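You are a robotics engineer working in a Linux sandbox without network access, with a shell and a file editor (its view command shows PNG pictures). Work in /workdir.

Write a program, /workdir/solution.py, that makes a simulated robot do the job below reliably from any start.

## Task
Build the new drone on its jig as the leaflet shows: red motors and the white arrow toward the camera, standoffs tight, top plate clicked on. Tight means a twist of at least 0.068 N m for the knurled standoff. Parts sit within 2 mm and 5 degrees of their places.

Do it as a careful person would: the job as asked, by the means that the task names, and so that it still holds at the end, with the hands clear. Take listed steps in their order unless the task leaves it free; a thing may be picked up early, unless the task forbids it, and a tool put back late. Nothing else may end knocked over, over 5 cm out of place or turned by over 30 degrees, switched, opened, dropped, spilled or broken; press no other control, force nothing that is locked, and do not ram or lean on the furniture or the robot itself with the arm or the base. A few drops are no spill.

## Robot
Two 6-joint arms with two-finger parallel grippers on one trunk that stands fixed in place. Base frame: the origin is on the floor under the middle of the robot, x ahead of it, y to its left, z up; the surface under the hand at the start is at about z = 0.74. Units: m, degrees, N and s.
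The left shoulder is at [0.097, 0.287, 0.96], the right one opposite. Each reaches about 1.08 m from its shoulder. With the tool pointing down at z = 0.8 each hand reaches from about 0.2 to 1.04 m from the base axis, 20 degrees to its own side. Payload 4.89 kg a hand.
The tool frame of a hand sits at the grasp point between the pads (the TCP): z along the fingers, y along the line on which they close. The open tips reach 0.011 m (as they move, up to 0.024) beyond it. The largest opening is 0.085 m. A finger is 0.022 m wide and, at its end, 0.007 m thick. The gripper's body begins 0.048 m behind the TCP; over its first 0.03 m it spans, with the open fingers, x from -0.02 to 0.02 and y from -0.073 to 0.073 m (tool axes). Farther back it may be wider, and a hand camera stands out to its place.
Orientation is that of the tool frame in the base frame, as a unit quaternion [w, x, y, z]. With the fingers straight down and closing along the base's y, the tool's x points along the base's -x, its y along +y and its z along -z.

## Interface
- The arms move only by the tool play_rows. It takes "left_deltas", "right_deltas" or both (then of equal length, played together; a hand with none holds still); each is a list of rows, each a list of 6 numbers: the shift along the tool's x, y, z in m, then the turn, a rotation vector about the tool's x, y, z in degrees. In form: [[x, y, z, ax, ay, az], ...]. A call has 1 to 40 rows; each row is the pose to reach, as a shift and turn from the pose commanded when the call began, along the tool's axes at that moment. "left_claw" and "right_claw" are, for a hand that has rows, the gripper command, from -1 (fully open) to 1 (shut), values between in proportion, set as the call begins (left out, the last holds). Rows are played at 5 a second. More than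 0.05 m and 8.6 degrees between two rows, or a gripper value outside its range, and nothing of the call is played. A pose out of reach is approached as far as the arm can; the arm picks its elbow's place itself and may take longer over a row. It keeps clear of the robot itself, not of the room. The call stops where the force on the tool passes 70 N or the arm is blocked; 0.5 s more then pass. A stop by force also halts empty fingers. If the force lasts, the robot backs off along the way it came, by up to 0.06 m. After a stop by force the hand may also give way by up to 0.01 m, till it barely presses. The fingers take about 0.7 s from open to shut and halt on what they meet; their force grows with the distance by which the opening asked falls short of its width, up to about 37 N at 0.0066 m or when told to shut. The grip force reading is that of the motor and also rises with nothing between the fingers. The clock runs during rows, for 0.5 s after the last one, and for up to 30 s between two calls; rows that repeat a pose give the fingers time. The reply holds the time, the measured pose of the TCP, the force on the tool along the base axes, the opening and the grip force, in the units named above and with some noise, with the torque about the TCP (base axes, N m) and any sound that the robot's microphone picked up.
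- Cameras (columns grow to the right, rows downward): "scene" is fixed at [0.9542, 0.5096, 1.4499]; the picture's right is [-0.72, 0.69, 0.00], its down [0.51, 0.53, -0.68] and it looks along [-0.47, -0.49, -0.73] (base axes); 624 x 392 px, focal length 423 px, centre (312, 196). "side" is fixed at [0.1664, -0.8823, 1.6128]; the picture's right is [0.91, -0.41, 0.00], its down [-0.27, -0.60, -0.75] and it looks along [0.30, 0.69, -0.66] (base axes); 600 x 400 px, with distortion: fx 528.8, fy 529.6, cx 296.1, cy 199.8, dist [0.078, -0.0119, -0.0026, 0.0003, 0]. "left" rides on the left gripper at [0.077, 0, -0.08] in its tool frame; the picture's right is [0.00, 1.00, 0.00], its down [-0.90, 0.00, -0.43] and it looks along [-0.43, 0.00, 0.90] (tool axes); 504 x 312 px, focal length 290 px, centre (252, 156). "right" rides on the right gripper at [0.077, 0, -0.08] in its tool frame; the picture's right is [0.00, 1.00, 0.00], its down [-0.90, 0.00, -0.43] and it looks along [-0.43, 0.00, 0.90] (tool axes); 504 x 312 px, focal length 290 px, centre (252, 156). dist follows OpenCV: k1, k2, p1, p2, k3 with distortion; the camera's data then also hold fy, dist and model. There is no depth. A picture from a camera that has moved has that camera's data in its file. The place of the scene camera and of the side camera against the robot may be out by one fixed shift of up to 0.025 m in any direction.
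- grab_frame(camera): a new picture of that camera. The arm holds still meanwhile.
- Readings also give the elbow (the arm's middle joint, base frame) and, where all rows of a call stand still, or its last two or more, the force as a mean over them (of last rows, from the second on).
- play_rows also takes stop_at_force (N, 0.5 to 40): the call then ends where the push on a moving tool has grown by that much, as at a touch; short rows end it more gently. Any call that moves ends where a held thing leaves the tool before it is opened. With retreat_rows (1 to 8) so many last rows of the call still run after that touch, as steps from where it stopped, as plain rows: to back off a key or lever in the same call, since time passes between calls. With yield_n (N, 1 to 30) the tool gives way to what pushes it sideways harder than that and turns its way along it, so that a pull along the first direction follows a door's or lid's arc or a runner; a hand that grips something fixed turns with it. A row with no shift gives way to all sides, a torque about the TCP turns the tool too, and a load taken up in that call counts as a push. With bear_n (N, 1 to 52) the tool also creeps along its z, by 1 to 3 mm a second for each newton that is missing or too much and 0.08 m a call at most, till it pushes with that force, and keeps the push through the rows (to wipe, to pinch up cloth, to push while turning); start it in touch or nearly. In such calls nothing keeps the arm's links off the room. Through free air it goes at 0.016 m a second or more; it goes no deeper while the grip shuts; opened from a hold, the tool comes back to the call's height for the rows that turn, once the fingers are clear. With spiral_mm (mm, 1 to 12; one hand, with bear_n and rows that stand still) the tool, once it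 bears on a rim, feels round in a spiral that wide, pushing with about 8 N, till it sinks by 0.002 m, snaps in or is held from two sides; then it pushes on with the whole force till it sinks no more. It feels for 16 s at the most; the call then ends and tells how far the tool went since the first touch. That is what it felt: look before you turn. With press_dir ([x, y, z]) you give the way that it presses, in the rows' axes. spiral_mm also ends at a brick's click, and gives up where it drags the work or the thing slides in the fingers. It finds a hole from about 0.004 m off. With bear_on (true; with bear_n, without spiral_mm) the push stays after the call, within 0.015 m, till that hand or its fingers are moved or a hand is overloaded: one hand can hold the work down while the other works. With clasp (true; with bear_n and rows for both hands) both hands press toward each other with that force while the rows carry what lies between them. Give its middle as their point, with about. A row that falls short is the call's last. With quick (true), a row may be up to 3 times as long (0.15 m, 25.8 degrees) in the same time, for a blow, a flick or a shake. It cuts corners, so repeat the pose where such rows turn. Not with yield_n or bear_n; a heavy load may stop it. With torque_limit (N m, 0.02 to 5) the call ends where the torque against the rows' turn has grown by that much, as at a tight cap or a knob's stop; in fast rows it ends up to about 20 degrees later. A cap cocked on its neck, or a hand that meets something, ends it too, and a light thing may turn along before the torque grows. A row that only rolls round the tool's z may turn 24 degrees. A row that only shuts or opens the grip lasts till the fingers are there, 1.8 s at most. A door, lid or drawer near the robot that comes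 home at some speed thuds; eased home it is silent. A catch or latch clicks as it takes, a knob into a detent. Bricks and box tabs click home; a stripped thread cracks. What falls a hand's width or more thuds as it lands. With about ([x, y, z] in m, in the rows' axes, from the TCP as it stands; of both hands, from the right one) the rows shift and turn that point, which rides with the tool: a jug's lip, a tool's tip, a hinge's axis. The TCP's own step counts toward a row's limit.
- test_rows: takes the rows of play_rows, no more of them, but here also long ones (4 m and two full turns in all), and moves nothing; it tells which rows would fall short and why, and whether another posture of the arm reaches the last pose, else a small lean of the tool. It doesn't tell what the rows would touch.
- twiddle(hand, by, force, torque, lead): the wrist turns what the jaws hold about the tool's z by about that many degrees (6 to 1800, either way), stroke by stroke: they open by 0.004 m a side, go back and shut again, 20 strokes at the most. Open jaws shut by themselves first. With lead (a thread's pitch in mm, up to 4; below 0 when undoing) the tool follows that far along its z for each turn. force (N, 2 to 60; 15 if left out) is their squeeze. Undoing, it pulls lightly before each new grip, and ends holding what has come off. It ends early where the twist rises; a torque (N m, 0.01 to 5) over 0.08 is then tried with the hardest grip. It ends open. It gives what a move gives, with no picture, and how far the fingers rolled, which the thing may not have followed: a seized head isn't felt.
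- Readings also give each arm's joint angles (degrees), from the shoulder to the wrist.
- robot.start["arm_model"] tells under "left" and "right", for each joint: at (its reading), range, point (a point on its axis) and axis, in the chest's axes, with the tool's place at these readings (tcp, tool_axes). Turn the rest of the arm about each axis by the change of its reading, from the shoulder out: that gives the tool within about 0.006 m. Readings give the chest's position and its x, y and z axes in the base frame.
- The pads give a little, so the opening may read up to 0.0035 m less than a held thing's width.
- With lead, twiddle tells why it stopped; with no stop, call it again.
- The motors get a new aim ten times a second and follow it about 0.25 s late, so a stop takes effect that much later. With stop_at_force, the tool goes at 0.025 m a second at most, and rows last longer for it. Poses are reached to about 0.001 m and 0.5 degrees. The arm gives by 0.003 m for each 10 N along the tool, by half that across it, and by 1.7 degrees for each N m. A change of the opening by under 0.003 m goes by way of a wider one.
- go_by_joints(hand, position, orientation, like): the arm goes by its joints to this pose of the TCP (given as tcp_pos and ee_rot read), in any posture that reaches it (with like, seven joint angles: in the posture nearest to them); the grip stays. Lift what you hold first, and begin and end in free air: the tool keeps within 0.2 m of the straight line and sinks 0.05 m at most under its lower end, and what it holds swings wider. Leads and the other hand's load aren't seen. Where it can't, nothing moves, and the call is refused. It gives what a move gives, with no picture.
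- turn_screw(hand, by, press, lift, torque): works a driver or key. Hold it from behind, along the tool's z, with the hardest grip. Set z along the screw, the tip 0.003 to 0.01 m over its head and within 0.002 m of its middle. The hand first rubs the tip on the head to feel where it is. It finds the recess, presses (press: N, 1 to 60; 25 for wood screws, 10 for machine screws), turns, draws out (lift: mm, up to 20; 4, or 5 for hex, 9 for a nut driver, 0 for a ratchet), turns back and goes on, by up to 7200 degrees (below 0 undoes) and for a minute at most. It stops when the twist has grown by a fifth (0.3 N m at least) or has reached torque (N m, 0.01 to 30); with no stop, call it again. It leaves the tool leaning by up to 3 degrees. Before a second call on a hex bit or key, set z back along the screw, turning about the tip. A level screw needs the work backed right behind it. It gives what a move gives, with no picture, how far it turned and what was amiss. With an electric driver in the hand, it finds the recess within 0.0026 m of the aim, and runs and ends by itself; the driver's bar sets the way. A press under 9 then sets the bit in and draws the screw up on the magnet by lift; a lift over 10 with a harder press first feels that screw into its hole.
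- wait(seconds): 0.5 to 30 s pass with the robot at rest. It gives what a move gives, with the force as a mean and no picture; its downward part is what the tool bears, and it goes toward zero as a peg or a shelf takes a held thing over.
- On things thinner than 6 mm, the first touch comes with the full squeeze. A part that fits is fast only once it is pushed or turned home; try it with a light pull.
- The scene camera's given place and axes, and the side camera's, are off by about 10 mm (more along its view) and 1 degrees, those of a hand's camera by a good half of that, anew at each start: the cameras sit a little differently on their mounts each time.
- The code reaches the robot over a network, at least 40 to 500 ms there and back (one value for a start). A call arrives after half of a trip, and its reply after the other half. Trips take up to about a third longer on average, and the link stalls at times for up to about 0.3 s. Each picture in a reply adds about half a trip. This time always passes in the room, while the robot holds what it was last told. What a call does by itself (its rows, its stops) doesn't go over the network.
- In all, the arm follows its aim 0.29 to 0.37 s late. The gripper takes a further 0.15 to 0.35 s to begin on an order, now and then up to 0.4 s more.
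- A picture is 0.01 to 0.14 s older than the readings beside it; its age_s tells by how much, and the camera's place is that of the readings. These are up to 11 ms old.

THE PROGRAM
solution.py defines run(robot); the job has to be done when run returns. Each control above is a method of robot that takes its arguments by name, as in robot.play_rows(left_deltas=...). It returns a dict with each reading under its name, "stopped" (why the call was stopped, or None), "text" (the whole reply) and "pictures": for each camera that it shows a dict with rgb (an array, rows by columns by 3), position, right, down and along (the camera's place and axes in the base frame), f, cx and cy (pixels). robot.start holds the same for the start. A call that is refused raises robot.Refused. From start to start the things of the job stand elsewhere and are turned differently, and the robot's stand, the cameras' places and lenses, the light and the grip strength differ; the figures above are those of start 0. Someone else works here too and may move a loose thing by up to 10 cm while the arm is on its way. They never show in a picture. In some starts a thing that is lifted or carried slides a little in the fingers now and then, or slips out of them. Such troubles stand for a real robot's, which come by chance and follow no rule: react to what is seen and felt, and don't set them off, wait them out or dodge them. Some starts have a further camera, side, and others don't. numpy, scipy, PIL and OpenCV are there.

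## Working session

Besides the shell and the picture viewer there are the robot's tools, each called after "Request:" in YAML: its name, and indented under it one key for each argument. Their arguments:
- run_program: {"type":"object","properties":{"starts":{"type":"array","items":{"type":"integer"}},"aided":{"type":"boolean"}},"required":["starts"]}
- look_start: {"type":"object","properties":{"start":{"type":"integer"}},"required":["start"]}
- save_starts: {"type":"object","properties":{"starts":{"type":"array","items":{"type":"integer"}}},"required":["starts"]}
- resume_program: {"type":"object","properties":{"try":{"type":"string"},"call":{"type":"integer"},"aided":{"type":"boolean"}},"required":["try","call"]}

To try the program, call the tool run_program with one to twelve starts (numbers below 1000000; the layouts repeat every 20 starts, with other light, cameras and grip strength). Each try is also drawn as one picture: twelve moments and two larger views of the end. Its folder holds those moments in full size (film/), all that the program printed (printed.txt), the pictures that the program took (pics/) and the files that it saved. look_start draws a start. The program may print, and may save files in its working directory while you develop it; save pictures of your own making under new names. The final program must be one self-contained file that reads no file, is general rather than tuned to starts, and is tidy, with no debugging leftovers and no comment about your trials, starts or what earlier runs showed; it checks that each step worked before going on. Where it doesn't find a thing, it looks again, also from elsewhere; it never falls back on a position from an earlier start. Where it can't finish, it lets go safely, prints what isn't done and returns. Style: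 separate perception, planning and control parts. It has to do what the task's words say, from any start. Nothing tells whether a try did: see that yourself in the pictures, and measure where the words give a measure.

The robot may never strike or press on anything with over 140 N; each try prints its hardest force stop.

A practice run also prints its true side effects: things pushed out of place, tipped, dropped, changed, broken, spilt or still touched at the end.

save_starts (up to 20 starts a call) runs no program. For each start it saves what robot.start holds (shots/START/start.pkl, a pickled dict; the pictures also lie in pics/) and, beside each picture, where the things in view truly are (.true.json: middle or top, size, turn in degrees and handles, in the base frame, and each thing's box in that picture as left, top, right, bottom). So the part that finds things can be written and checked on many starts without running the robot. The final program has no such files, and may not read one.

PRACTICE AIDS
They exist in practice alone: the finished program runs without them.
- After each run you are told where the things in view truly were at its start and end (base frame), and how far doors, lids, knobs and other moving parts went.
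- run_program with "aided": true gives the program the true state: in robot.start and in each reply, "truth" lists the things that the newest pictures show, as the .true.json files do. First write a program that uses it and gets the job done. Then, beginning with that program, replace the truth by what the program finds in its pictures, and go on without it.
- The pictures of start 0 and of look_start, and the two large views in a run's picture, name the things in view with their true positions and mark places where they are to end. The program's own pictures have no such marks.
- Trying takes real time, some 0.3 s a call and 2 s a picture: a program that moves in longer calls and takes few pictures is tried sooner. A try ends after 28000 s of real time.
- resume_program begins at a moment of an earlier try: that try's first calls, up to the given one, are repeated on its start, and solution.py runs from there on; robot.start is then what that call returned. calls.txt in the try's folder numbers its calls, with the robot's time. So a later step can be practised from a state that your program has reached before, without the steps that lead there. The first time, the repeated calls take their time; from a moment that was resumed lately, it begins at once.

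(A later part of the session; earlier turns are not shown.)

```bash
cd /workdir; cat src/e_job.py
```

```text
# ======================================================================================
# The job
# ======================================================================================
PARKS = {"left": frame((400, 520, 1050)) @ DOWN, "right": frame((400, -520, 1050)) @ DOWN}
# Views as (x, y, z) from the jig, distance, yaw and slant.
ROUND_THE_JIG = [((0, 0, 15), 240, yaw, slant) for yaw, slant in ((-70, 40), (0, 0), (0, 50), (80, 40), (160, 20))]
SWEEPS = {"right": [((x, -215, 0), 310, 0, 15) for x in (-200, -70, 60)] + [((170, -200, 0), 330, 0, 25), ((230, -130, 40), 380, 0, 50),
          ((230, 0, 40), 380, 0, 50), ((150, 20, 0), 330, 0, 25), ((-70, 20, 0), 310, 0, 15), ((-200, 20, 0), 310, 0, 15)],
          "left": [((x, 260, 0), 310, 0, 15) for x in (-200, -70, 60)] + [((170, 260, 0), 330, 0, 25), ((230, 330, 40), 380, 0, 50),
          ((230, 200, 40), 380, 0, 50)]}

NUDGES = np.array([(0, 0), (0, 0), (0.8, 0), (-0.8, 0), (0, 0.8), (0, -0.8)])
STEP_SECONDS = 900


class Job:
    def __init__(self, robot):
        self.link = Link(robot)
        self.hands = {side: Hand(self.link, side) for side in ("right", "left")}
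        self.scene = None

    def use(self, side):
        """The hand of this side, with the other one out of its way."""
        for hand in self.hands.values():
            if hand.side != side and gap(hand.pose, PARKS[hand.side])[0] > 20:
                hand.travel([hand.risen(1000 - hand.pose[2, 3]), PARKS[hand.side]])
        return self.hands[side]

    def locate_jig(self):
        hand = self.use("right")
        for x, y in ((600, -50), (620, 60), (600, -150), (520, 0), (700, -50), (500, -150)):
            hand.travel([looking_at((x, y, TABLE), 440, 0, 15)], settle=2)
            jig = find_jig(hand.view())
            if jig is not None:
                return jig
        raise Trouble("the jig was not found")

    def survey(self):
        jig, views = self.locate_jig(), {}
        for side, mirror in (("right", 1), ("left", -1)):
            hand, views[side] = self.use(side), []
            for place, distance, yaw, slant in SWEEPS[side] + ROUND_THE_JIG:
                pose = looking_at(apply(jig, place), distance, yaw * mirror, slant)
                if hand.arm.solve(pose, 5) is not None:
                    hand.travel([pose], settle=2)
                    views[side].append(hand.view())
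        everything = views["right"] + views["left"]
        jig = calibrate(jig, [view for view in everything if len(visible_edges(JIG, jig, view)[0]) > 200])
        for own in views.values():
            balance_colours(jig, own)
        self.scene = Scene(jig, everything)
        self.scene.add_found(KINDS, everything)

    def route(self, hand, goal, opening):
        return plan_route(hand.arm, hand.pose, goal, max(opening or 0, hand.width), hand.load, self.scene)

    def go(self, hand, goal, opening=None):
        """Takes the hand, with what it holds, to a pose by a free way."""
        route = self.route(hand, goal, opening)
        if route is None:
            raise Trouble("there is no free way for the hand")
        hand.travel(route, opening, settle=1)

    # ---------------------------------------------------------------------------- looking
    def view_from(self, hand, poses):
        """The view from the first of these poses that is safe to take, as a list of one or none."""
        scene = self.scene
        for pose in poses:
            if reaches(hand.arm, pose, scene, 3) and room(pose, 85, scene.things(), scene.table + 45) > 9:
                route = self.route(hand, pose, 85)
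                if route:
                    hand.travel(route, 85, settle=1)
                    return [hand.view()]
        return []

    def close_views(self, hand, tool):
        views = []
        for x, y in ((-15, -50), (-15, 50), (0, 0)):
            views += self.view_from(hand, (tool @ frame((x, y * share, -back)) for back in (50, 75, 110, 150) for share in (1, 0.5)))
        if not views:
            raise Trouble("the hand cannot get a close look")
        return views

    def inspect(self, move):
        """Looks closely at a part that is about to be taken. Returns whether it is still there."""
        move.thing.trouble[move.grip] += 1
        views = self.close_views(self.use(move.hand.side), move.thing.pose @ move.grip.pose)
        move.thing.trouble[move.grip] -= 1
        return self.scene.measure(move.thing, views)

    def tell_ends(self, hand, standoff):
        """Finds the closed end of a lying standoff and makes that its top. Returns whether it could."""
        unevenness = []
        for end, outward in ((0, -1), (2 * STANDOFF.middle[2], 1)):
            yaw = np.degrees(np.arctan2(*(-outward * standoff.pose[1::-1, 2])))
            poses = (looking_at(apply(standoff.pose, (0, 0, end)), distance, yaw + turn, slant)
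                     for distance, slant in ((165, 45), (200, 38)) for turn in (0, 25, -25))
            unevenness.append(min((end_unevenness(standoff.pose, end, view, self.scene.things(standoff))
                                   for view in self.view_from(hand, poses)), default=np.inf))
        if min(unevenness) > 0.045 or max(unevenness) < 1.8 * min(unevenness):
            return False
        if unevenness[0] < unevenness[1]:
            standoff.pose = other_way_round(standoff.pose)
        return True

    def search(self, shape):
        """Looks for a missing part: round the place where it was last seen, then on the jig, then everywhere."""
        scene, near = self.scene, self.scene.last_seen.pop(shape, None)
        rounds = [(side, SWEEPS[side]) for side in SWEEPS] + [("right", ROUND_THE_JIG)]
        if near is not None:
            x, y, _ = apply(inverse(scene.jig), near)
            side = "left" if near[1] > 0 else "right"
            rounds = [(side, [((x + dx, y + dy, 0), 280, 0, slant) for dx, dy, slant in ((-30, -60, 5), (-30, 60, 5), (40, 0, 30))]),
                      (side, [((x, y, 0), 240, yaw, 35) for yaw in (-90, 0, 90, 160)])] + rounds[::-1]
        wanted, views = scene.missing(shape), []
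        for side, sights in rounds:
            hand = self.use(side)
            for place, distance, yaw, slant in sights:
                views += self.view_from(hand, (looking_at(apply(scene.jig, place), distance + more, yaw, slant) for more in (0, 60)))
            scene.add_found([shape], views)
            if scene.missing(shape) < wanted:
                return

    # --------------------------------------------------------------------------- handling
    def take(self, move):
        """Closes the fingers on a part, and checks by their opening and by a picture that they have it."""
        scene, hand, thing, grip = self.scene, self.use(move.hand.side), move.thing, move.grip
        ground = support_height(thing.middle, scene.fixed, scene.table)
        if tilt_of(thing.pose) < 2 and abs(thing.pose[2, 3] - ground) < 2.2:
            thing.pose = level(thing.pose, ground)
        tool, opening = thing.pose @ grip.pose, grip.openings[0]
        thing.trouble[grip] += 1
        self.go(hand, tool @ frame((0, 0, -50)), opening)
        hand.travel([tool @ frame((0, 0, -21))], step=10)
        hand.settle(tool @ frame((0, 0, -21)), within=0.8)
        if hand.feel(tool[:3, 3] - hand.pose[:3, 3], 4, 3) and gap(hand.pose, tool)[0] > 4:
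            raise Trouble(f"the fingers met something on their way to the {thing.shape.name}")
        hand.settle(tool, within=0.6, tries=4)
        hand.hold(0)
        load = Load(thing.shape, inverse(hand.pose) @ thing.pose, hand.view(), grip.width)
        if abs(hand.width - grip.width) > 3.5 or load.score < 0.3:
            hand.hold(opening)
            raise Trouble(f"the fingers missed the {thing.shape.name}")
        scene.loose.remove(thing)
        hand.load = load

    def carry(self, hand, goal):
        """Lifts the held part and takes it to a pose well over the goal."""
        hand.travel([hand.risen(35)], step=10)
        self.go(hand, raised(goal, 45) @ inverse(hand.load.pose))

    def watch_load(self, hand):
        """Looks how the part sits in the fingers. Returns whether that could be made out."""
        if not hand.holds:
            raise Trouble(f"the {hand.load.shape.name} has left the fingers")
        return hand.load.follow(hand.view())

    def let_go(self, hand, pose):
        """Counts the held part as loose again, at this pose."""
        thing, hand.load = Thing(hand.load.shape, pose), None
        self.scene.loose.append(thing)
        return thing

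    def withdraw(self, hand, opening):
        hand.hold(opening)
        hand.travel([hand.risen(40)], step=10)

    def put_down(self, hand, place):
        self.carry(hand, place)
        self.watch_load(hand)
        hand.travel([raised(place, 14) @ inverse(hand.load.pose)], step=10)
        hand.settle(raised(place, 14) @ inverse(hand.load.pose), within=1.5)
        if not hand.feel(-UP * 22, 2.5, 1.5):
            raise Trouble(f"the {hand.load.shape.name} did not come to rest")
        self.let_go(hand, place if tilt_of(place) > 45 else level(place, self.scene.table))
        self.withdraw(hand, hand.width + SPREAD)

    def shift(self, thing, goals):
        """Sets a part down elsewhere, where it is out of the way and handy. Returns False if there is no way to."""
        scene, hands = self.scene, list(self.hands.values())
        move = plan_shift(scene, hands, thing, goals)
        if move is None:
            return False
        if self.inspect(move):
            move = plan_shift(scene, hands, thing, goals, lies(thing) and self.tell_ends(move.hand, thing))
            if move:
                self.take(move)
                self.put_down(move.hand, move.goal)
        return True

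    def seat(self, hand, step, goal):
        """Lowers the held part onto its place by feel; where it does not go in, lifts it and tries a little aside."""
        aim = apply(goal, step.key)

        def miss():
            return apply(hand.pose @ hand.load.pose, step.key) - aim

        for nudge in NUDGES:
            if not self.watch_load(hand):
                raise Trouble(f"the {step.shape.name} has slid in the fingers")
            hover = shifted(goal, (*nudge, step.entry + 2)) @ inverse(hand.load.pose)
            hand.travel([hover], step=10)
            hand.settle(hover, apply(hand.load.pose, step.key))
            touched = hand.feel(-UP * (step.entry + 8), 2)
            if touched and miss()[2] > step.home:
                hand.press(step.push, np.r_[nudge - miss()[:2], 0])
            if touched and miss()[2] > step.home and step.push > 4:
                hand.press(step.push, spiral_mm=2)
            if touched and hand.holds and -3 < miss()[2] < step.home and np.hypot(*miss()[:2]) < 2.2:
                return
            hand.travel([raised(hand.pose, step.entry + 6 - miss()[2])], step=6)
        raise Trouble(f"the {step.shape.name} does not go into its place")

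    def check(self, hand, step, part):
        """Looks at a part that has been put in. Returns whether it sits in its place."""
        middle = (part.middle + self.scene.jig[:3, 3] * (1, 1, 0) + UP * part.middle[2]) / 2
        yaws = yaw_of(hand.pose) + np.array([0, 30, -30])
        tools = [frame(middle + UP * 15, yaw + 180) @ DOWN for yaw in yaws]
        views = self.close_views(hand, next((tool for tool in tools if reaches(hand.arm, tool, self.scene, 12)), tools[0]))
        self.scene.track_frame(views)
        if not self.scene.measure(part, views):
            return False
        aside, high, angle = step.error(self.scene, part.pose)
        return aside < 1.9 and abs(high) < 2.2 and angle < 3.5

    def build_in(self, step, move):
        """Takes the part, puts it in its place, fastens it and checks it. Returns whether all is well."""
        hand, (aside, high, _) = move.hand, step.error(self.scene, move.thing.pose)
        self.take(move)
        if not (step.shape in (STANDOFF, TOP) and aside < 4 and high < step.home + 1):
            self.carry(hand, move.goal)
            self.seat(hand, step, move.goal)
        if step.shape is TOP:
            hand.press(15)
            if not any("snap" in sound for sound in self.link.sounds):
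                raise Trouble("the top plate has not clicked")
        part = self.let_go(hand, move.goal)
        if step.shape is STANDOFF:
            upright = raised(move.goal, 2.3) @ move.grip.pose
            hand.hold(move.grip.openings[1])
            hand.travel([upright], step=3)
            hand.settle(upright)
            hand.tighten()
        self.withdraw(hand, move.grip.openings[1])
        if not self.check(hand, step, part):
            return False
        self.scene.loose.remove(part)
        self.scene.built.append(part)
        return True

    def recover(self):
        """Brings the hands up clear of the work, and empty."""
        scene = self.scene
        for hand in self.hands.values():
            if hand.load and not hand.holds:
                scene.last_seen[hand.load.shape], hand.load = hand.pose[:3, 3], None
            if not hand.load and hand.reading("gripper_force") > 5:
                hand.hold(hand.width + SPREAD)
            rise = scene.table + 95 - lowest(hand_things(hand.pose, hand.width))
            if rise > 2:
                hand.travel([hand.risen(rise)], step=10)
            if hand.load:
                held = Thing(hand.load.shape, hand.pose @ hand.load.pose)
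                for place in free_places(scene, held, *((90, 4.9) if lies(held) else (0, 0))):
                    tool = place @ inverse(hand.load.pose)
                    if reaches(hand.arm, tool, scene) and room(tool, hand.width + SPREAD, scene.things(), scene.table - 3) > 5:
                        self.put_down(hand, place)
                        break

    # -------------------------------------------------------------------------- the steps
    def advance(self, step):
        """Does the next thing that a step needs. Returns whether the step is done."""
        scene, hands, goals = self.scene, list(self.hands.values()), step.goals(self.scene)
        parts = [thing for thing in scene.loose if thing.shape is step.shape]
        for shape in [shape for shape in scene.last_seen if scene.missing(shape) > 0] or [step.shape] * (not parts):
            self.search(shape)
            return False
        if any(self.shift(thing, [None]) for thing in scene.loose if thing not in parts and scene.over_the_jig(thing)):
            return False
        standing = [part for part in parts if not lies(part)]
        move = best_move(scene, hands, standing, GRIPS[step.shape], goals)
        if move is None:
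            for thing in (in_the_way(scene, hands, standing, goals) if standing else []) + parts:
                if self.shift(thing, goals if thing in parts else [None]):
                    return False
            raise Trouble(f"there is no way to grip the {step.shape.name}")
        if self.inspect(move):
            move = best_move(scene, [move.hand], [move.thing], [move.grip], step.goals(scene))
            return bool(move) and self.build_in(step, move)
        return False

    def carry_out(self, step):
        """Works at a step till it is done. Returns False if it cannot be."""
        troubled, begun = False, self.link.time
        self.link.sounds.clear()
        for _ in range(20):
            if self.link.time > begun + STEP_SECONDS:
                break
            try:
                if troubled:
                    self.recover()
                    troubled = False
                if self.advance(step):
                    return True
            except Trouble as trouble:
                print(f"Trying again: {trouble}.")
                troubled = True
        return False

    def finish(self):
        """Puts down whatever is still held, and takes the hands away."""
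        if self.scene:
            self.recover()
        for side in self.hands:
            self.use(side)


def run(robot):
    job, steps = Job(robot), list(STEPS)
    try:
        job.survey()
        while steps and job.carry_out(steps[0]):
            steps.pop(0)
        job.finish()
    except Trouble as trouble:
        print(f"Stopped: {trouble}.")
    print("Not built in: " + ", ".join(step.shape.name for step in steps) if steps else "The drone is built.")
```

```bash
cd /workdir/dev; cat x_harness.py x_job.py build.py off.py mock.py sm.sh t30.py t23.py; ls; ls ../runs | tail -30
```

```text
import pickle, json, time, os, glob, traceback
np.set_printoptions(suppress=True, linewidth=200)
import warnings; warnings.filterwarnings('ignore','Gimbal')
def ps(T): return str(np.round(T[:3,3],2))+str(np.round(Rotation.from_matrix(T[:3,:3]).as_euler('ZYX',degrees=True),2))
LOG=open('log.txt','w')
def log(*a): print(*a,file=LOG,flush=True)
class Logged:
    def __init__(s,robot,n=0): s.robot,s.start,s.Refused,s.n,s.views=robot,robot.start,robot.Refused,n,[]
    def __getattr__(s,name):
        def f(**a):
            if getattr(s,'__dict__').get('t',0)>2600: raise RuntimeError('dev time guard')
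            try: r=getattr(s.robot,name)(**a)
            except s.Refused as e: log('REFUSED',name,e); raise
            s.n+=1; s.__dict__['t']=r.get('time',0)
            side=a.get('hand') or a.get('camera') or ('left' if 'left_deltas' in a else 'right')
            if name=='grab_frame' or 'time' not in r: log('  #%d'%s.n,name,side); return r
            o={k.replace(side+'_',''):(round(v,2) if isinstance(v,float) else v) for k,v in a.items() if 'deltas' not in k and k!='hand'}
            first=r['text'].split('time:')[0].strip().replace('\n',' | ')
            extra=[l for l in r['text'].split('\n') if 'sound' in l.lower() or 'heard' in l.lower()]
            log('  #%d %.0fs'%(s.n,r['time']),side[0],name if name!='play_rows' else 'rows%d'%len(a[side+'_deltas']),o or '',np.round(np.array(r[side+'_tcp_pos'])*1000,1),'F',r[side+'_ft_force'],'w%.1f'%(r[side+'_width']*1000),'g%.0f'%r[side+'_gripper_force'],(r['stopped'] or '').replace('the force on the tool changed by as much as was asked; the commanded pose now lies on the row\'s line, as far along as the tool got','TOUCH').replace(' hand)',')'),first[:400],*extra,r.get('fingers rolled',''))
            return r
        return f
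class _P(pickle.Pickler):
    def persistent_id(s,o):
        if isinstance(o,Logged): return 'ROBOT'
        return _G.get(id(o)) if isinstance(o,(type,Shape,Grip)) else None
class _U(pickle.Unpickler):
    def persistent_load(s,n): return eval(n)
_G={id(v):k for k,v in list(globals().items()) if isinstance(v,Shape) or (isinstance(v,type) and v.__module__==Shape.__module__)}
_G.update({id(g):'GRIPS[%s][%d]'%(_G[id(sh)],k) for sh in GRIPS for k,g in enumerate(GRIPS[sh])})
View.__getstate__=lambda s:{k:v for k,v in s.__dict__.items() if k not in('slopes','edge_maps','fingers')}|{'w':s.fingers.blocks[0].pose[1,3]}
def _set(s,d):
    s.__dict__.update(d); s.fingers=finger_shape(round(-2*(d['w']+3.75)))
    smooth=cv2.GaussianBlur(s.rgb.astype(np.float32),(0,0),0.6); s.slopes=[cv2.Scharr(smooth,cv2.CV_32F,*o)/32 for o in((1,0),(0,1))]
View.__setstate__=_set
def dump(o,fn):
    with open(fn,'wb') as f: _P(f).dump(o)
def load(fn):
    with open(fn,'rb') as f: return _U(f).load()
def checkpoint(job,tag):
    r=job.link.readings; job.link.readings={k:v for k,v in r.items() if k!='pictures'}
    dump(job,'ck_%d_%.1f.pkl'%(ROBOT.n,r['time'])); job.link.readings=r; log('CHECKPOINT',ROBOT.n,tag)
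def begin(robot):
    """None for a fresh start, else the saved job."""
    global ROBOT
    ROBOT=Logged(robot)
    if robot.start['time']<1: return None
    start=os.getcwd().split('_start')[-1]
    def miss(f):
        r=load(f).link.readings
        return max(np.abs(np.subtract(r[k],robot.start[k])).max() for k in('left_tcp_pos','right_tcp_pos'))
    fs=[f for f in glob.glob(f'/workdir/runs/*_start{start}/ck_*.pkl') if abs(float(f[:-4].split('_')[-1])/robot.start['time']-1)<0.15]
    c=sorted((miss(f)>0.0006,round(abs(float(f[:-4].split('_')[-1])-robot.start['time'])/5),-os.path.getmtime(f),f) for f in fs)
    f=c[0][-1]; log('match',miss(f),robot.start['time'])
    job=load(f); ROBOT.n=int(f.split('_')[-2]); job.link.readings=robot.start; log('RESUMED',f); return job
_view=Hand.view
def _saved_view(s,*a,**k):
    v=_view(s,*a,**k); os.makedirs('v',exist_ok=True); dump(v,'v/%03d.pkl'%ROBOT.n); return v
Hand.view=_saved_view
def _wrap(cls,name,after=None,before=None):
    f=getattr(cls,name)
    def g(s,*a,**k):
        c=before(s,*a,**k) if before else None
        r=f(s,*a,**k)
        if after: after(s,r,c,*a,**k)
        return r
    setattr(cls,name,g)
def _rel(T): return ps(inverse(JOB.scene.jig)@T)
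def _tip(L,p): return np.round(np.r_[apply(p@inverse(L.first),L.pivot)-L.pivot,turn_of(p@inverse(L.first))],1)
_wrap(Scene,'measure',lambda s,r,c,t,V:log('measure',t.shape.name,c,'->',r,_rel(t.pose),[round(agreement(t.shape,t.pose,[v],s.things(t))[0],2) for v in V]),lambda s,t,V:_rel(t.pose))
_wrap(Scene,'track_frame',lambda s,r,c,V:log('frame',*[_rel(t.pose) for t in s.built if t.shape in(BOTTOM,CLAMP_PLATE)]))
_wrap(Scene,'add_found',lambda s,r,c,sh,V:[log('found',t.shape.name,_rel(t.pose),'%.2f'%t.score) for t in s.loose[c:]],lambda s,sh,V:len(s.loose))
def _li(s,r,c,shape,pose,view,w): s.first=pose; log('load',shape.name,ps(pose),'pin',_tip(s,s.pose),'%.2f'%s.score,'free',_tip(s,s.unpinned))
_wrap(Load,'__init__',_li)
def _lf(s,r,c,view):
    sc,f=s.fit(s.unpinned,view.in_hand()); log('follow',s.shape.name,'SLID' if c is not s.unpinned else '','pin',_tip(s,s.pose),'%.2f'%agreement(s.shape,s.pose,[view.in_hand()])[0],'free',_tip(s,f),'%.2f'%sc,'' if r else 'False')
_wrap(Load,'follow',_lf,lambda s,v:s.unpinned)
_AIM=[None]
def _m(h,r,c,*a,**k):
    if _AIM[0] and h.load: st,g=_AIM[0]; log('   miss',np.round(apply(h.pose@h.load.pose,st.key)-apply(g,st.key),1))
for _n in('settle','feel','press'): _wrap(Hand,_n,_m)
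_wrap(Job,'seat',lambda s,r,c,*a:_AIM.__setitem__(0,None),lambda s,h,st,g:(log('SEAT',st.shape.name,_rel(g)),_AIM.__setitem__(0,(st,g))))
_wrap(Job,'recover',None,lambda s:(log('RECOVER'),_AIM.__setitem__(0,None)))
_wrap(Job,'take',None,lambda s,m:log('TAKE',m.hand.side,m.thing.shape.name,_rel(m.thing.pose),'grip',ps(m.grip.pose),'to',m.goal is not None and _rel(m.goal)))
_wrap(Job,'search',None,lambda s,sh:log('SEARCH',sh.name,s.scene.last_seen.get(sh)))
_wrap(Job,'tell_ends',lambda s,r,c,*a:log('ENDS',r))
_wrap(Job,'check',lambda s,r,c,h,st,p:log('CHECK',st.shape.name,r,np.round(st.error(s.scene,p.pose),2)))
_wrap(Hand,'tighten',lambda s,r,c:log('TIGHT','%.0fs'%(s.link.time-c)),lambda s:s.link.time)
_wrap(Hand,'roll',lambda s,r,c,*a:log('ROLL',a,r,round(-wrap(yaw_of(s.pose)-c)),'g',s.reading('gripper_force')),lambda s,*a:yaw_of(s.pose))
_eb=end_unevenness
def end_unevenness(*a): r=_eb(*a); log('end',r); return r
_T=Trouble.__init__
def _ti(s,*a): log('TROUBLE',*a); _T(s,*a)
Trouble.__init__=_ti
def print(*a,**k):
    import builtins
    if 'file' in k: builtins.print(*a,**k)
def run(robot):
    global JOB
    JOB=job=begin(robot)
    try:
        if job is None:
            JOB=job=Job(ROBOT); job.survey(); log('jig',ps(job.scene.jig),[t.shape.name for t in job.scene.fixed],'MISSING',[s.name for s in KINDS if job.scene.missing(s)>0])
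            job.link.call('wait',seconds=0.5); checkpoint(job,'survey')
        while len(job.scene.built)<len(STEPS):
            t=time.process_time(); ok=job.carry_out(STEPS[len(job.scene.built)]); log('STEP',len(job.scene.built),ok,'cpu %.0f'%(time.process_time()-t))
            if not ok: break
            job.link.call('wait',seconds=0.5); checkpoint(job,'step')
        if 'extra' in globals(): extra(job)
        job.finish(); log('END',len(job.scene.built))
    except Exception: log(traceback.format_exc()); log('END crash')
import sys,glob
def source(): return ''.join(open(f).read() for f in sorted(glob.glob('/workdir/src/*.py')))
if __name__=='__main__':
    open('/workdir/solution.py','w').write(source()+''.join('\n\n'+open('/workdir/dev/'+f).read() for f in sys.argv[1:]))
import sys,glob,pickle,json,time
sys.path.insert(0,'/workdir/dev')
import build
exec(build.source())
from u import grid
np.set_printoptions(suppress=True,linewidth=200)
def ps(T): return str(np.round(T[:3,3],2))+str(np.round(Rotation.from_matrix(T[:3,:3]).as_euler('ZYX',degrees=True),2))
def truth(i): return json.load(open(f'/workdir/shots/{i%20}/pics/000_scene.true.json'))['things']
def survey(i):
    f=sorted(glob.glob(f'/workdir/runs/*_start{i}/survey.pkl'))
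    if not f: return None
    _,J,out=pickle.load(open(f[-1],'rb')); m={'left':Mount(),'right':Mount()}; V=[]
    for side,tag,rgb,tool,T,w in out:
        v=View(dict(rgb=rgb,f=289.5,cx=252.,cy=156.),tool,m[side],w); v.tag,v.side=tag,side; V.append(v)
    return frame(J),m,V
def overlay(items,v,s=3,pad=12,crop=True):
    im=cv2.resize((255*(v.rgb/255.)**0.8).astype('uint8'),None,fx=s,fy=s,interpolation=cv2.INTER_CUBIC); P=[]
    for shape,pose in items:
        i,w,px,n,t=visible_edges(shape,pose,v); P.append(px)
        for q in px: cv2.circle(im,tuple(np.round(((q+.5)*s-.5)*16).astype(int)),12,(255,0,255),-1,cv2.LINE_AA,4)
    if not crop: return im
    px=np.vstack(P)
    if not len(px): return im[:10,:10]
    a=(np.maximum(px.min(0)-pad,0)*s).astype(int); b=((px.max(0)+pad)*s).astype(int)
    return im[a[1]:b[1],a[0]:b[0]]
def calibrated(i):
    J,m,V=survey(i); k,mp=pickle.load(open('/workdir/dev/cal.pkl','rb'))[i]
    for s in m: m[s].pose=mp[s]
    for s in m: balance_colours(k,[v for v in V if v.side==s and v.tag=='cal'])
    return k,V
HAVE=[i for i in range(20) if glob.glob(f'/workdir/runs/*_start{i}/survey.pkl')]
def crop(v,p,r=45,s=2):
    c=v.project(np.array(p,float)); return cv2.resize(cv2.getRectSubPix(np.ascontiguousarray(v.rgb),(2*r,2*r),tuple(map(float,c))),None,fx=s,fy=s,interpolation=cv2.INTER_CUBIC)
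import os
_cwd=os.getcwd(); os.chdir('/tmp'); exec(open('/workdir/dev/x_harness.py').read()); os.chdir(_cwd); ROBOT=None
def rundir(r,s=None): return glob.glob('/workdir/runs/%03d_start%s'%(r,'*' if s is None else s))[0]
def ck(r,s,n=None):
    fs=sorted(glob.glob(rundir(r,s)+'/ck_%s_*.pkl'%('*' if n is None else n)),key=os.path.getmtime); return load(fs[-1])
def views(r,s,ns=None,job=None):
    """Saved views; with job, they get its calibrated mounts."""
    out=[]
    for f in sorted(glob.glob(rundir(r,s)+'/v/*.pkl'),key=lambda f:int(os.path.basename(f)[:-4])):
        n=int(os.path.basename(f)[:-4])
        if ns is None or n in ns:
            v=load(f); v.n=n; out.append(v)
            v.side=[l for l in open(rundir(r,s)+'/log.txt') if l.startswith('  #%d grab'%n)][0].split()[-1]
            if job: v.mount=job.hands[v.side].mount
    return out
# smoke test of dev hooks: a robot whose hand simply goes where it is told.  usage: mock.py FILE RUN START CALL
from off import *
job=ck(*map(int,sys.argv[2:5]))
class M:
    class Refused(Exception): pass
    def __init__(s): s.start=dict(job.link.readings); s.pic=pickle.load(open('/workdir/shots/0/start.pkl','rb'))['pictures']
    def r(s,**k): return dict(s.start,text='ok time: 1',stopped=None,pictures=s.pic,truth=truth(0))|k
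    def wait(s,seconds): return s.r()
    def grab_frame(s,camera): return s.r()
    def play_rows(s,**k):
        for side,h in job.hands.items():
            if side+'_deltas' in k:
                rows=np.array(k[side+'_deltas']); assert 1<=len(rows)<=40,len(rows)
                p=h.pose@frame(rows[-1,:3]*1000); p[:3,:3]=p[:3,:3]@Rotation.from_rotvec(rows[-1,3:],degrees=True).as_matrix()
                s.start[side+'_tcp_pos']=list(p[:3,3]/1000); s.start[side+'_ee_rot']=list(np.roll(Rotation.from_matrix(p[:3,:3]).as_quat(),1))
        return s.r(stopped='the torque grew') if 'torque_limit' in k else s.r()
    def twiddle(s,**k): return s.r(**{'fingers rolled':700.,'stopped':'the twist at the wrist rose to the torque asked for'})
os.chdir('/tmp'); ROBOT=Logged(M()); job.link.robot=ROBOT; JOB=job
exec(open('/workdir/dev/x_job.py').read()); exec(open('/workdir/dev/'+sys.argv[1]).read())
extra(job)
os.system('grep -v "^  #" /tmp/log.txt | cut -c1-200 | head -22; grep -c "^  #" /tmp/log.txt')
#!/bin/bash
# summary of a run: events other than plain success
for d in /workdir/runs/$1_start*; do echo "== $(basename $d) $(grep -E '^  #[0-9]+ [0-9]+s' $d/log.txt | tail -1 | awk '{print $2}') $(grep -E '^END' $d/log.txt | tr '\n' ' ') tight: $(grep ^TIGHT $d/log.txt | awk '{printf "%s ", $2}')"
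grep -E '^(TROUBLE|SEARCH|ENDS|Traceback|[A-Za-z]*Error|REFUSED)|SLID|False|MISSING \[.+\]|heard: [^s]' $d/log.txt | cut -c1-${2:-170} | head -${3:-14}; done
from off import *
print([t for i in range(20) for t in truth(i) if 'leaflet' in t['name']][:1])
for s in range(60,72):
    if s==62: continue
    f=sorted(glob.glob(rundir(22,s)+'/ck_*.pkl'),key=lambda f:int(f.split('_')[-2]))[0]; job=load(f); n=int(f.split('_')[-2]); V=views(22,s,range(n),job)
    for L in [o for o in job.scene.fixed if o.shape.name=='leaflet']:
        b=L.shape.blocks[0]; c=b.pose[0,3]; T=[t for t in truth(s) if t['name']=='drone leaflet']
        xs=np.arange(c-b.half[0]-10,c+b.half[0]+10,1.0); ys=np.arange(15,200,4.)
        P=apply(L.pose,np.stack(np.meshgrid(xs,ys,[0.],indexing='ij'),-1)[:,:,0]); tot=np.zeros(len(xs)); cnt=np.zeros(len(xs))
        for v in V:
            ok=v.shows(P.reshape(-1,3)).reshape(P.shape[:2]); px=v.project(P); al=v.project(P+L.pose[:3,1])-px
            sec=np.round(np.arctan2(-al[...,0],al[...,1])*8/np.pi).astype(int)%8; col,row=np.moveaxis(np.round(np.where(ok[...,None],px,0)).astype(int),-1,0)
            tot+=(v.edge_maps[sec,row,col]*ok).sum(1)/255; cnt+=ok.sum(1)
        sc=tot/(cnt+20); pk=[(int(xs[i]-c),round(float(sc[i]),2),int(cnt[i])) for i in range(1,len(xs)-1) if sc[i]>=sc[i-1] and sc[i]>sc[i+1] and sc[i]>0.3 and abs(xs[i]-c)>150]
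        print(s,'half %.0f'%b.half[0],'true',[np.round(apply(inverse(L.pose),np.array(t['centre'])*1000)-(c,0,0)) for t in T],pk,int(cnt[0]),int(cnt[-1]))
# replays all load/follow pairs of runs through the present Load class
from off import *
import re
for r in map(int,sys.argv[1:]):
  for d in sorted(glob.glob('/workdir/runs/%03d_start*'%r)):
    s=int(d.split('start')[-1]); job=ck(r,s); n=None; L=None
    for l in open(d+'/log.txt'):
        if 'grab_frame' in l: n=int(l.split()[0][1:])
        m=re.match(r'load ([a-z ]+?) \[(.*?)\]\[(.*?)\]',l)
        if m:
            sh=[k for k in KINDS if k.name==m[1]][0]; v=views(r,s,[n],job)[0]; first=frame(np.array(m[2].split(),float),*np.array(m[3].split(),float))
            L=Load(sh,first,v,{BOTTOM:21.8,CLAMP_PLATE:31.1,STANDOFF:9.9,CONTROLLER:28,TOP:24}.get(sh,27.6))
        if l.startswith('follow'):
            v=views(r,s,[n],job)[0]; u=L.unpinned; t=time.time(); ok=L.follow(v); t=time.time()-t
            if u is not L.unpinned or not ok or t>.5 or 'SLID' in l: print(r,s,n,L.shape.name,'SLID' if u is not L.unpinned else 'kept',ok,np.round(np.r_[apply(L.pose@inverse(first),L.pivot)-L.pivot,turn_of(L.pose@inverse(first))],1),'%.2f>%.2f'%(L.score,agreement(L.shape,L.pose,[v.in_hand()])[0]),'%.1fs'%t)
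a2_tmp.py
ba.py
ba2.py
base0.py
build.py
cal.pkl
cal003.npy
fin.py
geo.py
gf.py
jig.pkl
jig2.pkl
jig3.pkl
lg.sh
m1.py
m2.py
m3.py
meas.py
mock.py
off.py
ortho0.py
parts.pkl
sm.sh
t1.py
t10.py
t11.py
t12.py
t2.py
t20.py
t21.py
t22.py
t23.py
t24.py
t25.py
t26.py
t27.py
t28.py
t29.py
t3.py
t30.py
t4.py
t5.py
t6.py
t7.py
t8.py
t9.py
u.py
x_1.py
x_2.py
x_3.py
x_4.py
x_common.py
x_harness.py
x_job.py
x_lib.py
x_m.py
x_pre.py
x_small.py
x_survey.py
x_t2.py
x_tight.py
018_start37
018_start39
019_start26
019_start29
019_start40
019_start41
019_start42
019_start50
019_start52
019_start53
019_start54
019_start55
019_start58
019_start59
020_start42
021_start41
021_start42
021_start53
022_start60
022_start61
022_start62
022_start63
022_start64
022_start65
022_start66
022_start67
022_start68
022_start69
022_start70
022_start71
```

```bash
cd /workdir; grep -hE "^(load|follow) standoff" runs/019_start*/log.txt runs/022_start*/log.txt | awk '{print}' | cut -c1-170 | awk 'NR<=24'; echo; grep -nE "^(load|follow|SEAT|   miss|TROUBLE|CHECK)" runs/022_start71/log.txt | sed -n '/standoff/,$p' | head -60 | cut -c1-170
```

```text
load standoff [-0.93 -0.92 38.3 ][179.77   0.   180.  ] pin [ 0.3  1.3  0.  -0.  -0.  -0. ] 0.88 free [ 0.2  1.4  0.1  0.  -0.1  0. ]
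follow standoff  pin [ 0.1  1.4  0.  -0.  -0.  -0. ] 0.79 free [-0.   1.3  0.4 -0.  -0.7 -0. ] 0.80 
load standoff [ 0.33 -0.44 39.1 ][ 179.88   -0.23 -179.66] pin [-0.1  1.1  0.   0.  -0.   0. ] 0.84 free [-0.3  1.1  0.4  0.  -0.3  0. ]
follow standoff  pin [-0.2  1.   0.   0.  -0.   0. ] 0.74 free [-0.7  0.9  0.8  0.  -0.7  0. ] 0.80 
load standoff [ 0.31 -0.34 39.4 ][179.77   0.23 179.66] pin [-0.2  0.8  0.  -0.  -0.  -0. ] 0.84 free [-0.4  0.8  0.4 -0.  -0.5 -0. ]
follow standoff  pin [-0.3  0.9  0.  -0.  -0.  -0. ] 0.78 free [-0.5  0.8  0.6 -0.1 -0.8 -0. ] 0.79 
load standoff [-0.18 -0.26 39.3 ][ 180.     -0.34 -179.89] pin [-0.6  0.9  0.   0.  -0.  -0. ] 0.85 free [-0.8  0.9  0.3  0.  -0.2 -0. ]
follow standoff  pin [-0.5  0.9  0.   0.  -0.  -0. ] 0.77 free [-0.8  0.8  0.3  0.  -0.  -0. ] 0.79 
load standoff [-0.08  0.16 39.16][-179.89   -0.46 -179.89] pin [-0.  -0.5  0.  -0.  -0.   0. ] 0.68 free [-0.6 -0.2  1.   0.  -1.4  0. ]
follow standoff  pin [ 0.  -0.2  0.   0.  -0.   0. ] 0.71 free [-0.4 -0.1  0.7  0.  -0.5 -0. ] 0.73 
load standoff [-0.25 -0.04 38.06][-179.54    0.    180.  ] pin [-0.7  0.3  0.   0.  -0.  -0. ] 0.80 free [-1.   0.4  0.7  0.  -1.   0. ]
follow standoff  pin [-0.9  0.4  0.   0.  -0.  -0. ] 0.73 free [-1.3  0.4  1.1  0.  -1.6  0. ] 0.85 
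load standoff [-0.36  0.11 38.66][180.     0.23 179.89] pin [-0.4  0.   0.   0.  -0.  -0. ] 0.83 free [-0.5 -0.   0.6  0.  -1.1  0. ]
follow standoff  pin [-0.5  0.   0.   0.  -0.  -0. ] 0.75 free [-0.6  0.   0.9  0.  -1.6  0. ] 0.85 
load standoff [-10.01   0.13  33.04][ -0.19 -56.98 179.87] pin [-0.3  0.6  0.  -0.   0.  -0. ] 0.78 free [-0.7  0.4  0.7 -0.   1.8 -0. ]
follow standoff  pin [0.1 0.1 0.  0.  0.  0. ] 0.69 free [-0.   0.2  0.2 -0.   1.2 -0. ] 0.71 
load standoff [-0.33 -0.43 39.36][   0.      0.23 -179.66] pin [-0.4  0.9  0.  -0.  -0.  -0. ] 0.78 free [-0.4  0.9  0.1 -0.  -0.7 -0. ]
follow standoff  pin [-0.4  1.   0.  -0.  -0.  -0. ] 0.73 free [-0.4  1.1  0.  -0.  -0.1 -0. ] 0.72 
load standoff [-0.09 -0.85 38.56][179.89  -0.11 179.66] pin [-0.3  0.7  0.  -0.  -0.  -0. ] 0.84 free [-0.4  0.6  0.2 -0.  -0.3 -0. ]
follow standoff  pin [-0.3  0.8  0.  -0.  -0.  -0. ] 0.84 free [-0.3  0.8  0.2 -0.  -0.3 -0. ] 0.84 
load standoff [-0.22 -0.29 38.66][179.66   0.23 179.88] pin [-0.4  0.4  0.  -0.  -0.  -0. ] 0.82 free [-0.5  0.4  0.2 -0.   0.  -0. ]
follow standoff  pin [-0.5  0.3  0.   0.  -0.  -0. ] 0.88 free [-0.8  0.2  0.5 -0.  -0.4 -0. ] 0.87 
load standoff [-0.14  0.81 38.86][ 179.66    0.12 -179.77] pin [-0.2 -0.4  0.   0.  -0.   0. ] 0.71 free [-0.4 -0.8  0.4  0.  -0.8  0. ]
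follow standoff  pin [-0.8 -1.   0.   0.  -0.   0. ] 0.86 free [-0.7 -1.1  0.7  0.  -1.7  0. ] 0.99 

87:load standoff [-6.62 -0.04 40.87][ -99.07    3.32 -160.23] pin [-0.7 -0.1 -0.   0.   0.   0. ] 0.86 free [-0.6 -0.2 -0.3  0.1  0.6  0. ]
91:follow standoff  pin [-0.4 -0.2 -0.   0.   0.   0. ] 0.77 free [-0.1 -0.2 -0.   0.  -0.9  0. ] 0.79 
113:load bottom plate [56.05 -0.66 33.66][  -0.37    0.19 -179.96] pin [-0.3  0.6  0.  -0.   0.  -0.3] 0.66 free [-0.3  0.4  0.  -0.2  1.2 -0. ]
116:SEAT bottom plate [ 0.  0. 24.][-0.  0.  0.]
118:follow bottom plate  pin [-0.2  0.4 -0.  -0.   0.   0.1] 0.71 free [-0.3  0.3  0.3 -0.3  0.7  0. ] 0.75 
122:   miss [0.5 0.  9.9]
124:   miss [0.1 0.  1.3]
135:CHECK bottom plate True [ 0.15 -0.82  0.2 ]
138:CHECKPOINT 108 step
154:load red motor arm [107.57   1.19  35.96][-179.81    0.05 -179.59] pin [-0.2 -0.6  0.  -0.   0.   0.1] 0.76 free [-0.3 -0.6 -0.  -0.2  0.7  0.1]
157:SEAT red motor arm [-0.11  0.1  27.  ][135.05   0.     0.  ]
159:follow red motor arm  pin [-0.2 -0.6  0.  -0.   0.   0.2] 0.80 free [-0.4 -0.6  0.1 -0.3  0.7  0.1] 0.80 
162:   miss [-0.1  0.4 17.5]
164:   miss [-0.   0.2 -0. ]
175:CHECK red motor arm True [0.36 0.29 0.38]
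178:CHECKPOINT 136 step
194:load red motor arm [108.22  -0.49  36.07][179.81  -0.21 179.85] pin [-0.8  0.  -0.  -0.  -0.  -0.2] 0.74 free [-0.1  0.1 -0.8 -0.1  1.3 -0.1]
197:SEAT red motor arm [-0.15  0.26 27.  ][-134.94    0.      0.  ]
199:follow red motor arm  pin [-0.7  0.  -0.  -0.  -0.   0. ] 0.78 free [-0.3  0.  -0.6 -0.   1.3 -0.1] 0.85 
202:   miss [ 0.3  0.2 16.5]
204:   miss [-0.4 -0.5 -0.4]
215:CHECK red motor arm True [0.4  0.15 0.19]
218:CHECKPOINT 164 step
233:load blue motor arm [107.2    0.71  36.48][-179.92    0.17 -179.81] pin [-0.2 -0.5 -0.  -0.  -0.   0.3] 0.79 free [ 0.1 -0.5 -0.4 -0.1  0.4  0.3]
236:SEAT blue motor arm [-0.25  0.06 27.  ][44.94  0.    0.  ]
238:follow blue motor arm  pin [-0.2 -0.5 -0.   0.  -0.   0.6] 0.83 free [-0.  -0.5 -0.3 -0.   0.8  0.6] 0.87 
241:   miss [ 0.3 -0.4 17.3]
243:   miss [ 0.1 -0.9 -0.4]
254:CHECK blue motor arm True [0.88 0.55 0.41]
257:CHECKPOINT 191 step
272:load blue motor arm [107.82   0.19  35.09][-179.9     0.02  179.84] pin [-0.6  0.   0.  -0.   0.   0.1] 0.77 free [-0.8  0.   0.1 -0.1  1.   0.2]
275:SEAT blue motor arm [-0.23 -0.49 27.  ][-45.19   0.     0.  ]
277:follow blue motor arm  pin [-0.6 -0.   0.  -0.   0.   0.3] 0.81 free [-0.9 -0.   0.2 -0.1  1.   0.3] 0.82 
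281:   miss [-0.3  0.4 17.4]
283:   miss [ 0.5 -0.1 -0.1]
294:CHECK blue motor arm True [ 0.26 -0.81  0.35]
297:CHECKPOINT 219 step
315:load clamp plate [ 0.31  0.29 31.26][135.16  -0.06 179.9 ] pin [ 0.3 -0.3  0.  -0.   0.  -0. ] 0.77 free [-0.1 -0.3  0.6  0.1  0.5 -0. ]
318:SEAT clamp plate [ 0.06 -0.71 31.  ][-0.1  0.   0. ]
320:follow clamp plate  pin [ 0.7 -0.3  0.  -0.   0.  -0. ] 0.70 free [ 0.4 -0.3  0.2  0.   0.4 -0. ] 0.69 
323:   miss [-0.1 -0.4 12.8]
325:   miss [0.2 0.5 0.5]
336:CHECK clamp plate True [ 0.2  -0.05  0.25]
339:CHECKPOINT 249 step
356:load standoff [-0.16 -0.4  38.46][179.77   0.11 179.77] pin [-0.4  0.9  0.  -0.   0.  -0. ] 0.86 free [-0.6  0.9  0.3 -0.   0.3 -0. ]
359:SEAT standoff [21.53 20.47 33.5 ][39.86  0.    0.  ]
361:follow standoff  pin [-0.3  0.8  0.  -0.   0.  -0. ] 0.78 free [-0.6  0.7  0.3 -0.   0.4 -0. ] 0.79 
364:   miss [ 0.1 -0.4 11.7]
366:   miss [0.1 0.4 2.9]
396:CHECK standoff True [0.42 0.06 0.  ]
399:CHECKPOINT 293 step
414:load standoff [ 0.21  0.06 38.36][-179.77   -0.11  180.  ] pin [-0.3 -0.4  0.   0.  -0.  -0. ] 0.84 free [-0.5 -0.4  0.3  0.  -0.4  0. ]
417:SEAT standoff [-20.64  20.75  33.5 ][-40.08   0.     0.  ]
419:follow standoff  pin [-0.3 -0.4  0.   0.  -0.  -0. ] 0.79 free [-0.6 -0.4  0.5  0.  -0.5  0. ] 0.83 
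422:   miss [-0.2 -0.2 11.6]
424:   miss [-0.1  0.3  2.8]
455:CHECK standoff True [ 0.37 -0.01  0.  ]
458:CHECKPOINT 336 step
473:load standoff [ 0.33 -0.23 39.06][-179.66   -0.   -179.89] pin [-0.8  0.4  0.   0.  -0.   0. ] 0.87 free [-1.   0.4  0.4  0.  -0.3  0. ]
476:SEAT standoff [-20.88 -21.42  33.5 ][39.91  0.    0.  ]
```

```bash
cd /workdir; grep -hE "SLID" runs/019_start*/log.txt runs/022_start*/log.txt runs/018_start*/log.txt| cut -c1-170
```

```text
follow red motor arm SLID pin [-0.6 -0.1  0.4 -0.1 -3.7  0.2] 0.71 free [-0.8 -0.1  0.7  0.1 -5.1  0.2] 0.76 
follow clamp plate SLID pin [ 0.7 -0.2 -0.3 -0.1 -4.2 -1.1] 0.68 free [ 0.  -0.1  0.7 -0.1 -4.1 -1. ] 0.75 
follow blue motor arm SLID pin [-0.4  0.3 -0.6  0.2  3.6 -3.7] 0.77 free [-0.4  0.4 -0.6  0.2  3.5 -3.7] 0.77 
follow top plate SLID pin [-0.1 -0.1  2.6 -0.   0.5 -0.4] 0.74 free [-0.1 -0.1  2.2 -0.   0.9 -0.4] 0.73 
follow blue motor arm SLID pin [-0.5  0.3  0.2 -0.  -1.8 -3.4] 0.83 free [-0.5  0.3  0.2 -0.1 -1.6 -3.4] 0.83 
follow flight controller SLID pin [ 0.5 -0.3  2.  -0.  -0.3  0. ] 0.74 free [-0.5 -0.3  3.4  0.  -0.6  0.2] 0.79 
follow top plate SLID pin [-0.4 -0.1  4.9 -0.1 -0.4 -0.1] 0.68 free [-0.3 -0.1  4.2 -0.1  0.4 -0.1] 0.77 
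follow red motor arm SLID pin [-0.8  0.2  1.2  0.3 -3.3 -2.7] 0.72 free [-0.4  0.2  0.5  0.3 -2.  -2.5] 0.73 
follow standoff SLID pin [-0.5 -1.1  0.2  0.  -0.3  0. ] 0.72 free [-0.3 -1.   0.2  0.  -1.5  0. ] 0.78 
follow standoff SLID pin [-0.8 -0.4  0.6  0.   0.9  0. ] 0.74 free [-1.2 -0.4  1.2  0.   2.3  0.1] 0.95 
follow bottom plate SLID pin [-0.  -0.1  0.5 -0.  -2.7 -0.1] 0.76 free [ 0.1 -0.1  0.4 -0.1 -3.  -0.1] 0.77 
follow red motor arm SLID pin [-1.2 -0.3  1.   0.  -2.7  3.2] 0.79 free [-1.  -0.3  0.6 -0.2 -2.4  3.2] 0.80 
follow flight controller SLID pin [ 0.4  0.4  2.8  0.  -0.3 -0.6] 0.73 free [-0.2  0.3  3.7  0.   0.4 -0.5] 0.77 
follow standoff SLID pin [ -3.1   0.5  -1.1   0.  -10.9   0. ] 0.69 free [ -3.2   0.5  -1.    0.  -11.    0. ] 0.81 
follow bottom plate SLID pin [-0.3 -0.3  0.8  0.  -5.7  0.1] 0.73 free [-0.3 -0.3  0.8  0.2 -5.8  0.1] 0.73 
follow flight controller SLID pin [ 0.3  0.4  1.8 -0.2  0.3  1.1] 0.64 free [-0.1  0.4  2.4 -0.3  1.3  0.7] 0.65 
follow flight controller SLID pin [-0.5 -0.2  1.9  0.  -0.6  0.3] 0.74 free [-1.1 -0.2  2.7  0.  -0.7  0.4] 0.76 
follow top plate SLID pin [-1.  -0.   5.7 -0.   0.1  0.3] 0.72 free [-0.8 -0.   5.4 -0.   0.5  0.3] 0.76 
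follow standoff SLID pin [-0.3 -1.2  1.   0.  -2.6  0. ] 0.87 free [-0.2 -1.2  0.7  0.  -2.4  0. ] 0.87 
follow standoff SLID pin [-1.  -0.8  0.5  0.  -0.7  0. ] 0.80 free [-1.4 -0.9  1.5  0.  -1.6  0. ] 0.80 
follow standoff SLID pin [ 0.2 -0.7  0.9  0.  -1.   0. ] 0.92 free [-0.1 -0.7  1.3  0.  -0.9  0. ] 0.92 
follow standoff SLID pin [-0.8 -0.3  0.8  0.  -1.   0. ] 0.88 free [-0.9 -0.3  1.1  0.  -1.5  0. ] 0.86 
follow standoff SLID pin [-1.1 -1.   0.8  0.  -1.9  0. ] 0.90 free [-0.8 -0.9  0.4  0.1 -1.6  0. ] 0.93 
follow clamp plate SLID pin [ 0.8  0.5  3.4 -0.1  0.3 -0.1] 0.70 free [-0.1  0.5  4.4 -0.1  0.4 -0.1] 0.72 
follow standoff SLID pin [-5.4  0.2 -1.   0.  -7.1  0. ] 0.78 free [-5.4  0.2 -0.8 -0.  -7.6 -0. ] 0.78 
follow clamp plate SLID pin [ 0.4  0.3  2.1  0.   0.2 -0.2] 0.71 free [-0.2  0.3  2.9  0.1  0.3 -0.1] 0.75
follow clamp plate SLID pin [ 0.9 -0.4 -1.3 -0.   0.5  0.2] 0.77 free [ 0.3 -0.4 -0.4 -0.1  0.6  0.1] 0.77
follow blue motor arm SLID pin [ 0.3 -0.  -0.4 -0.1 -3.7  1.3] 0.42 free [ 0.2  0.  -0.5 -0.3 -2.9  0.8] 0.38
follow red motor arm SLID pin [-1.3 -0.1  0.   0.   2.6 -0. ] 0.77 free [-1.1 -0.1  0.1  0.2  1.2  0. ] 0.79
```

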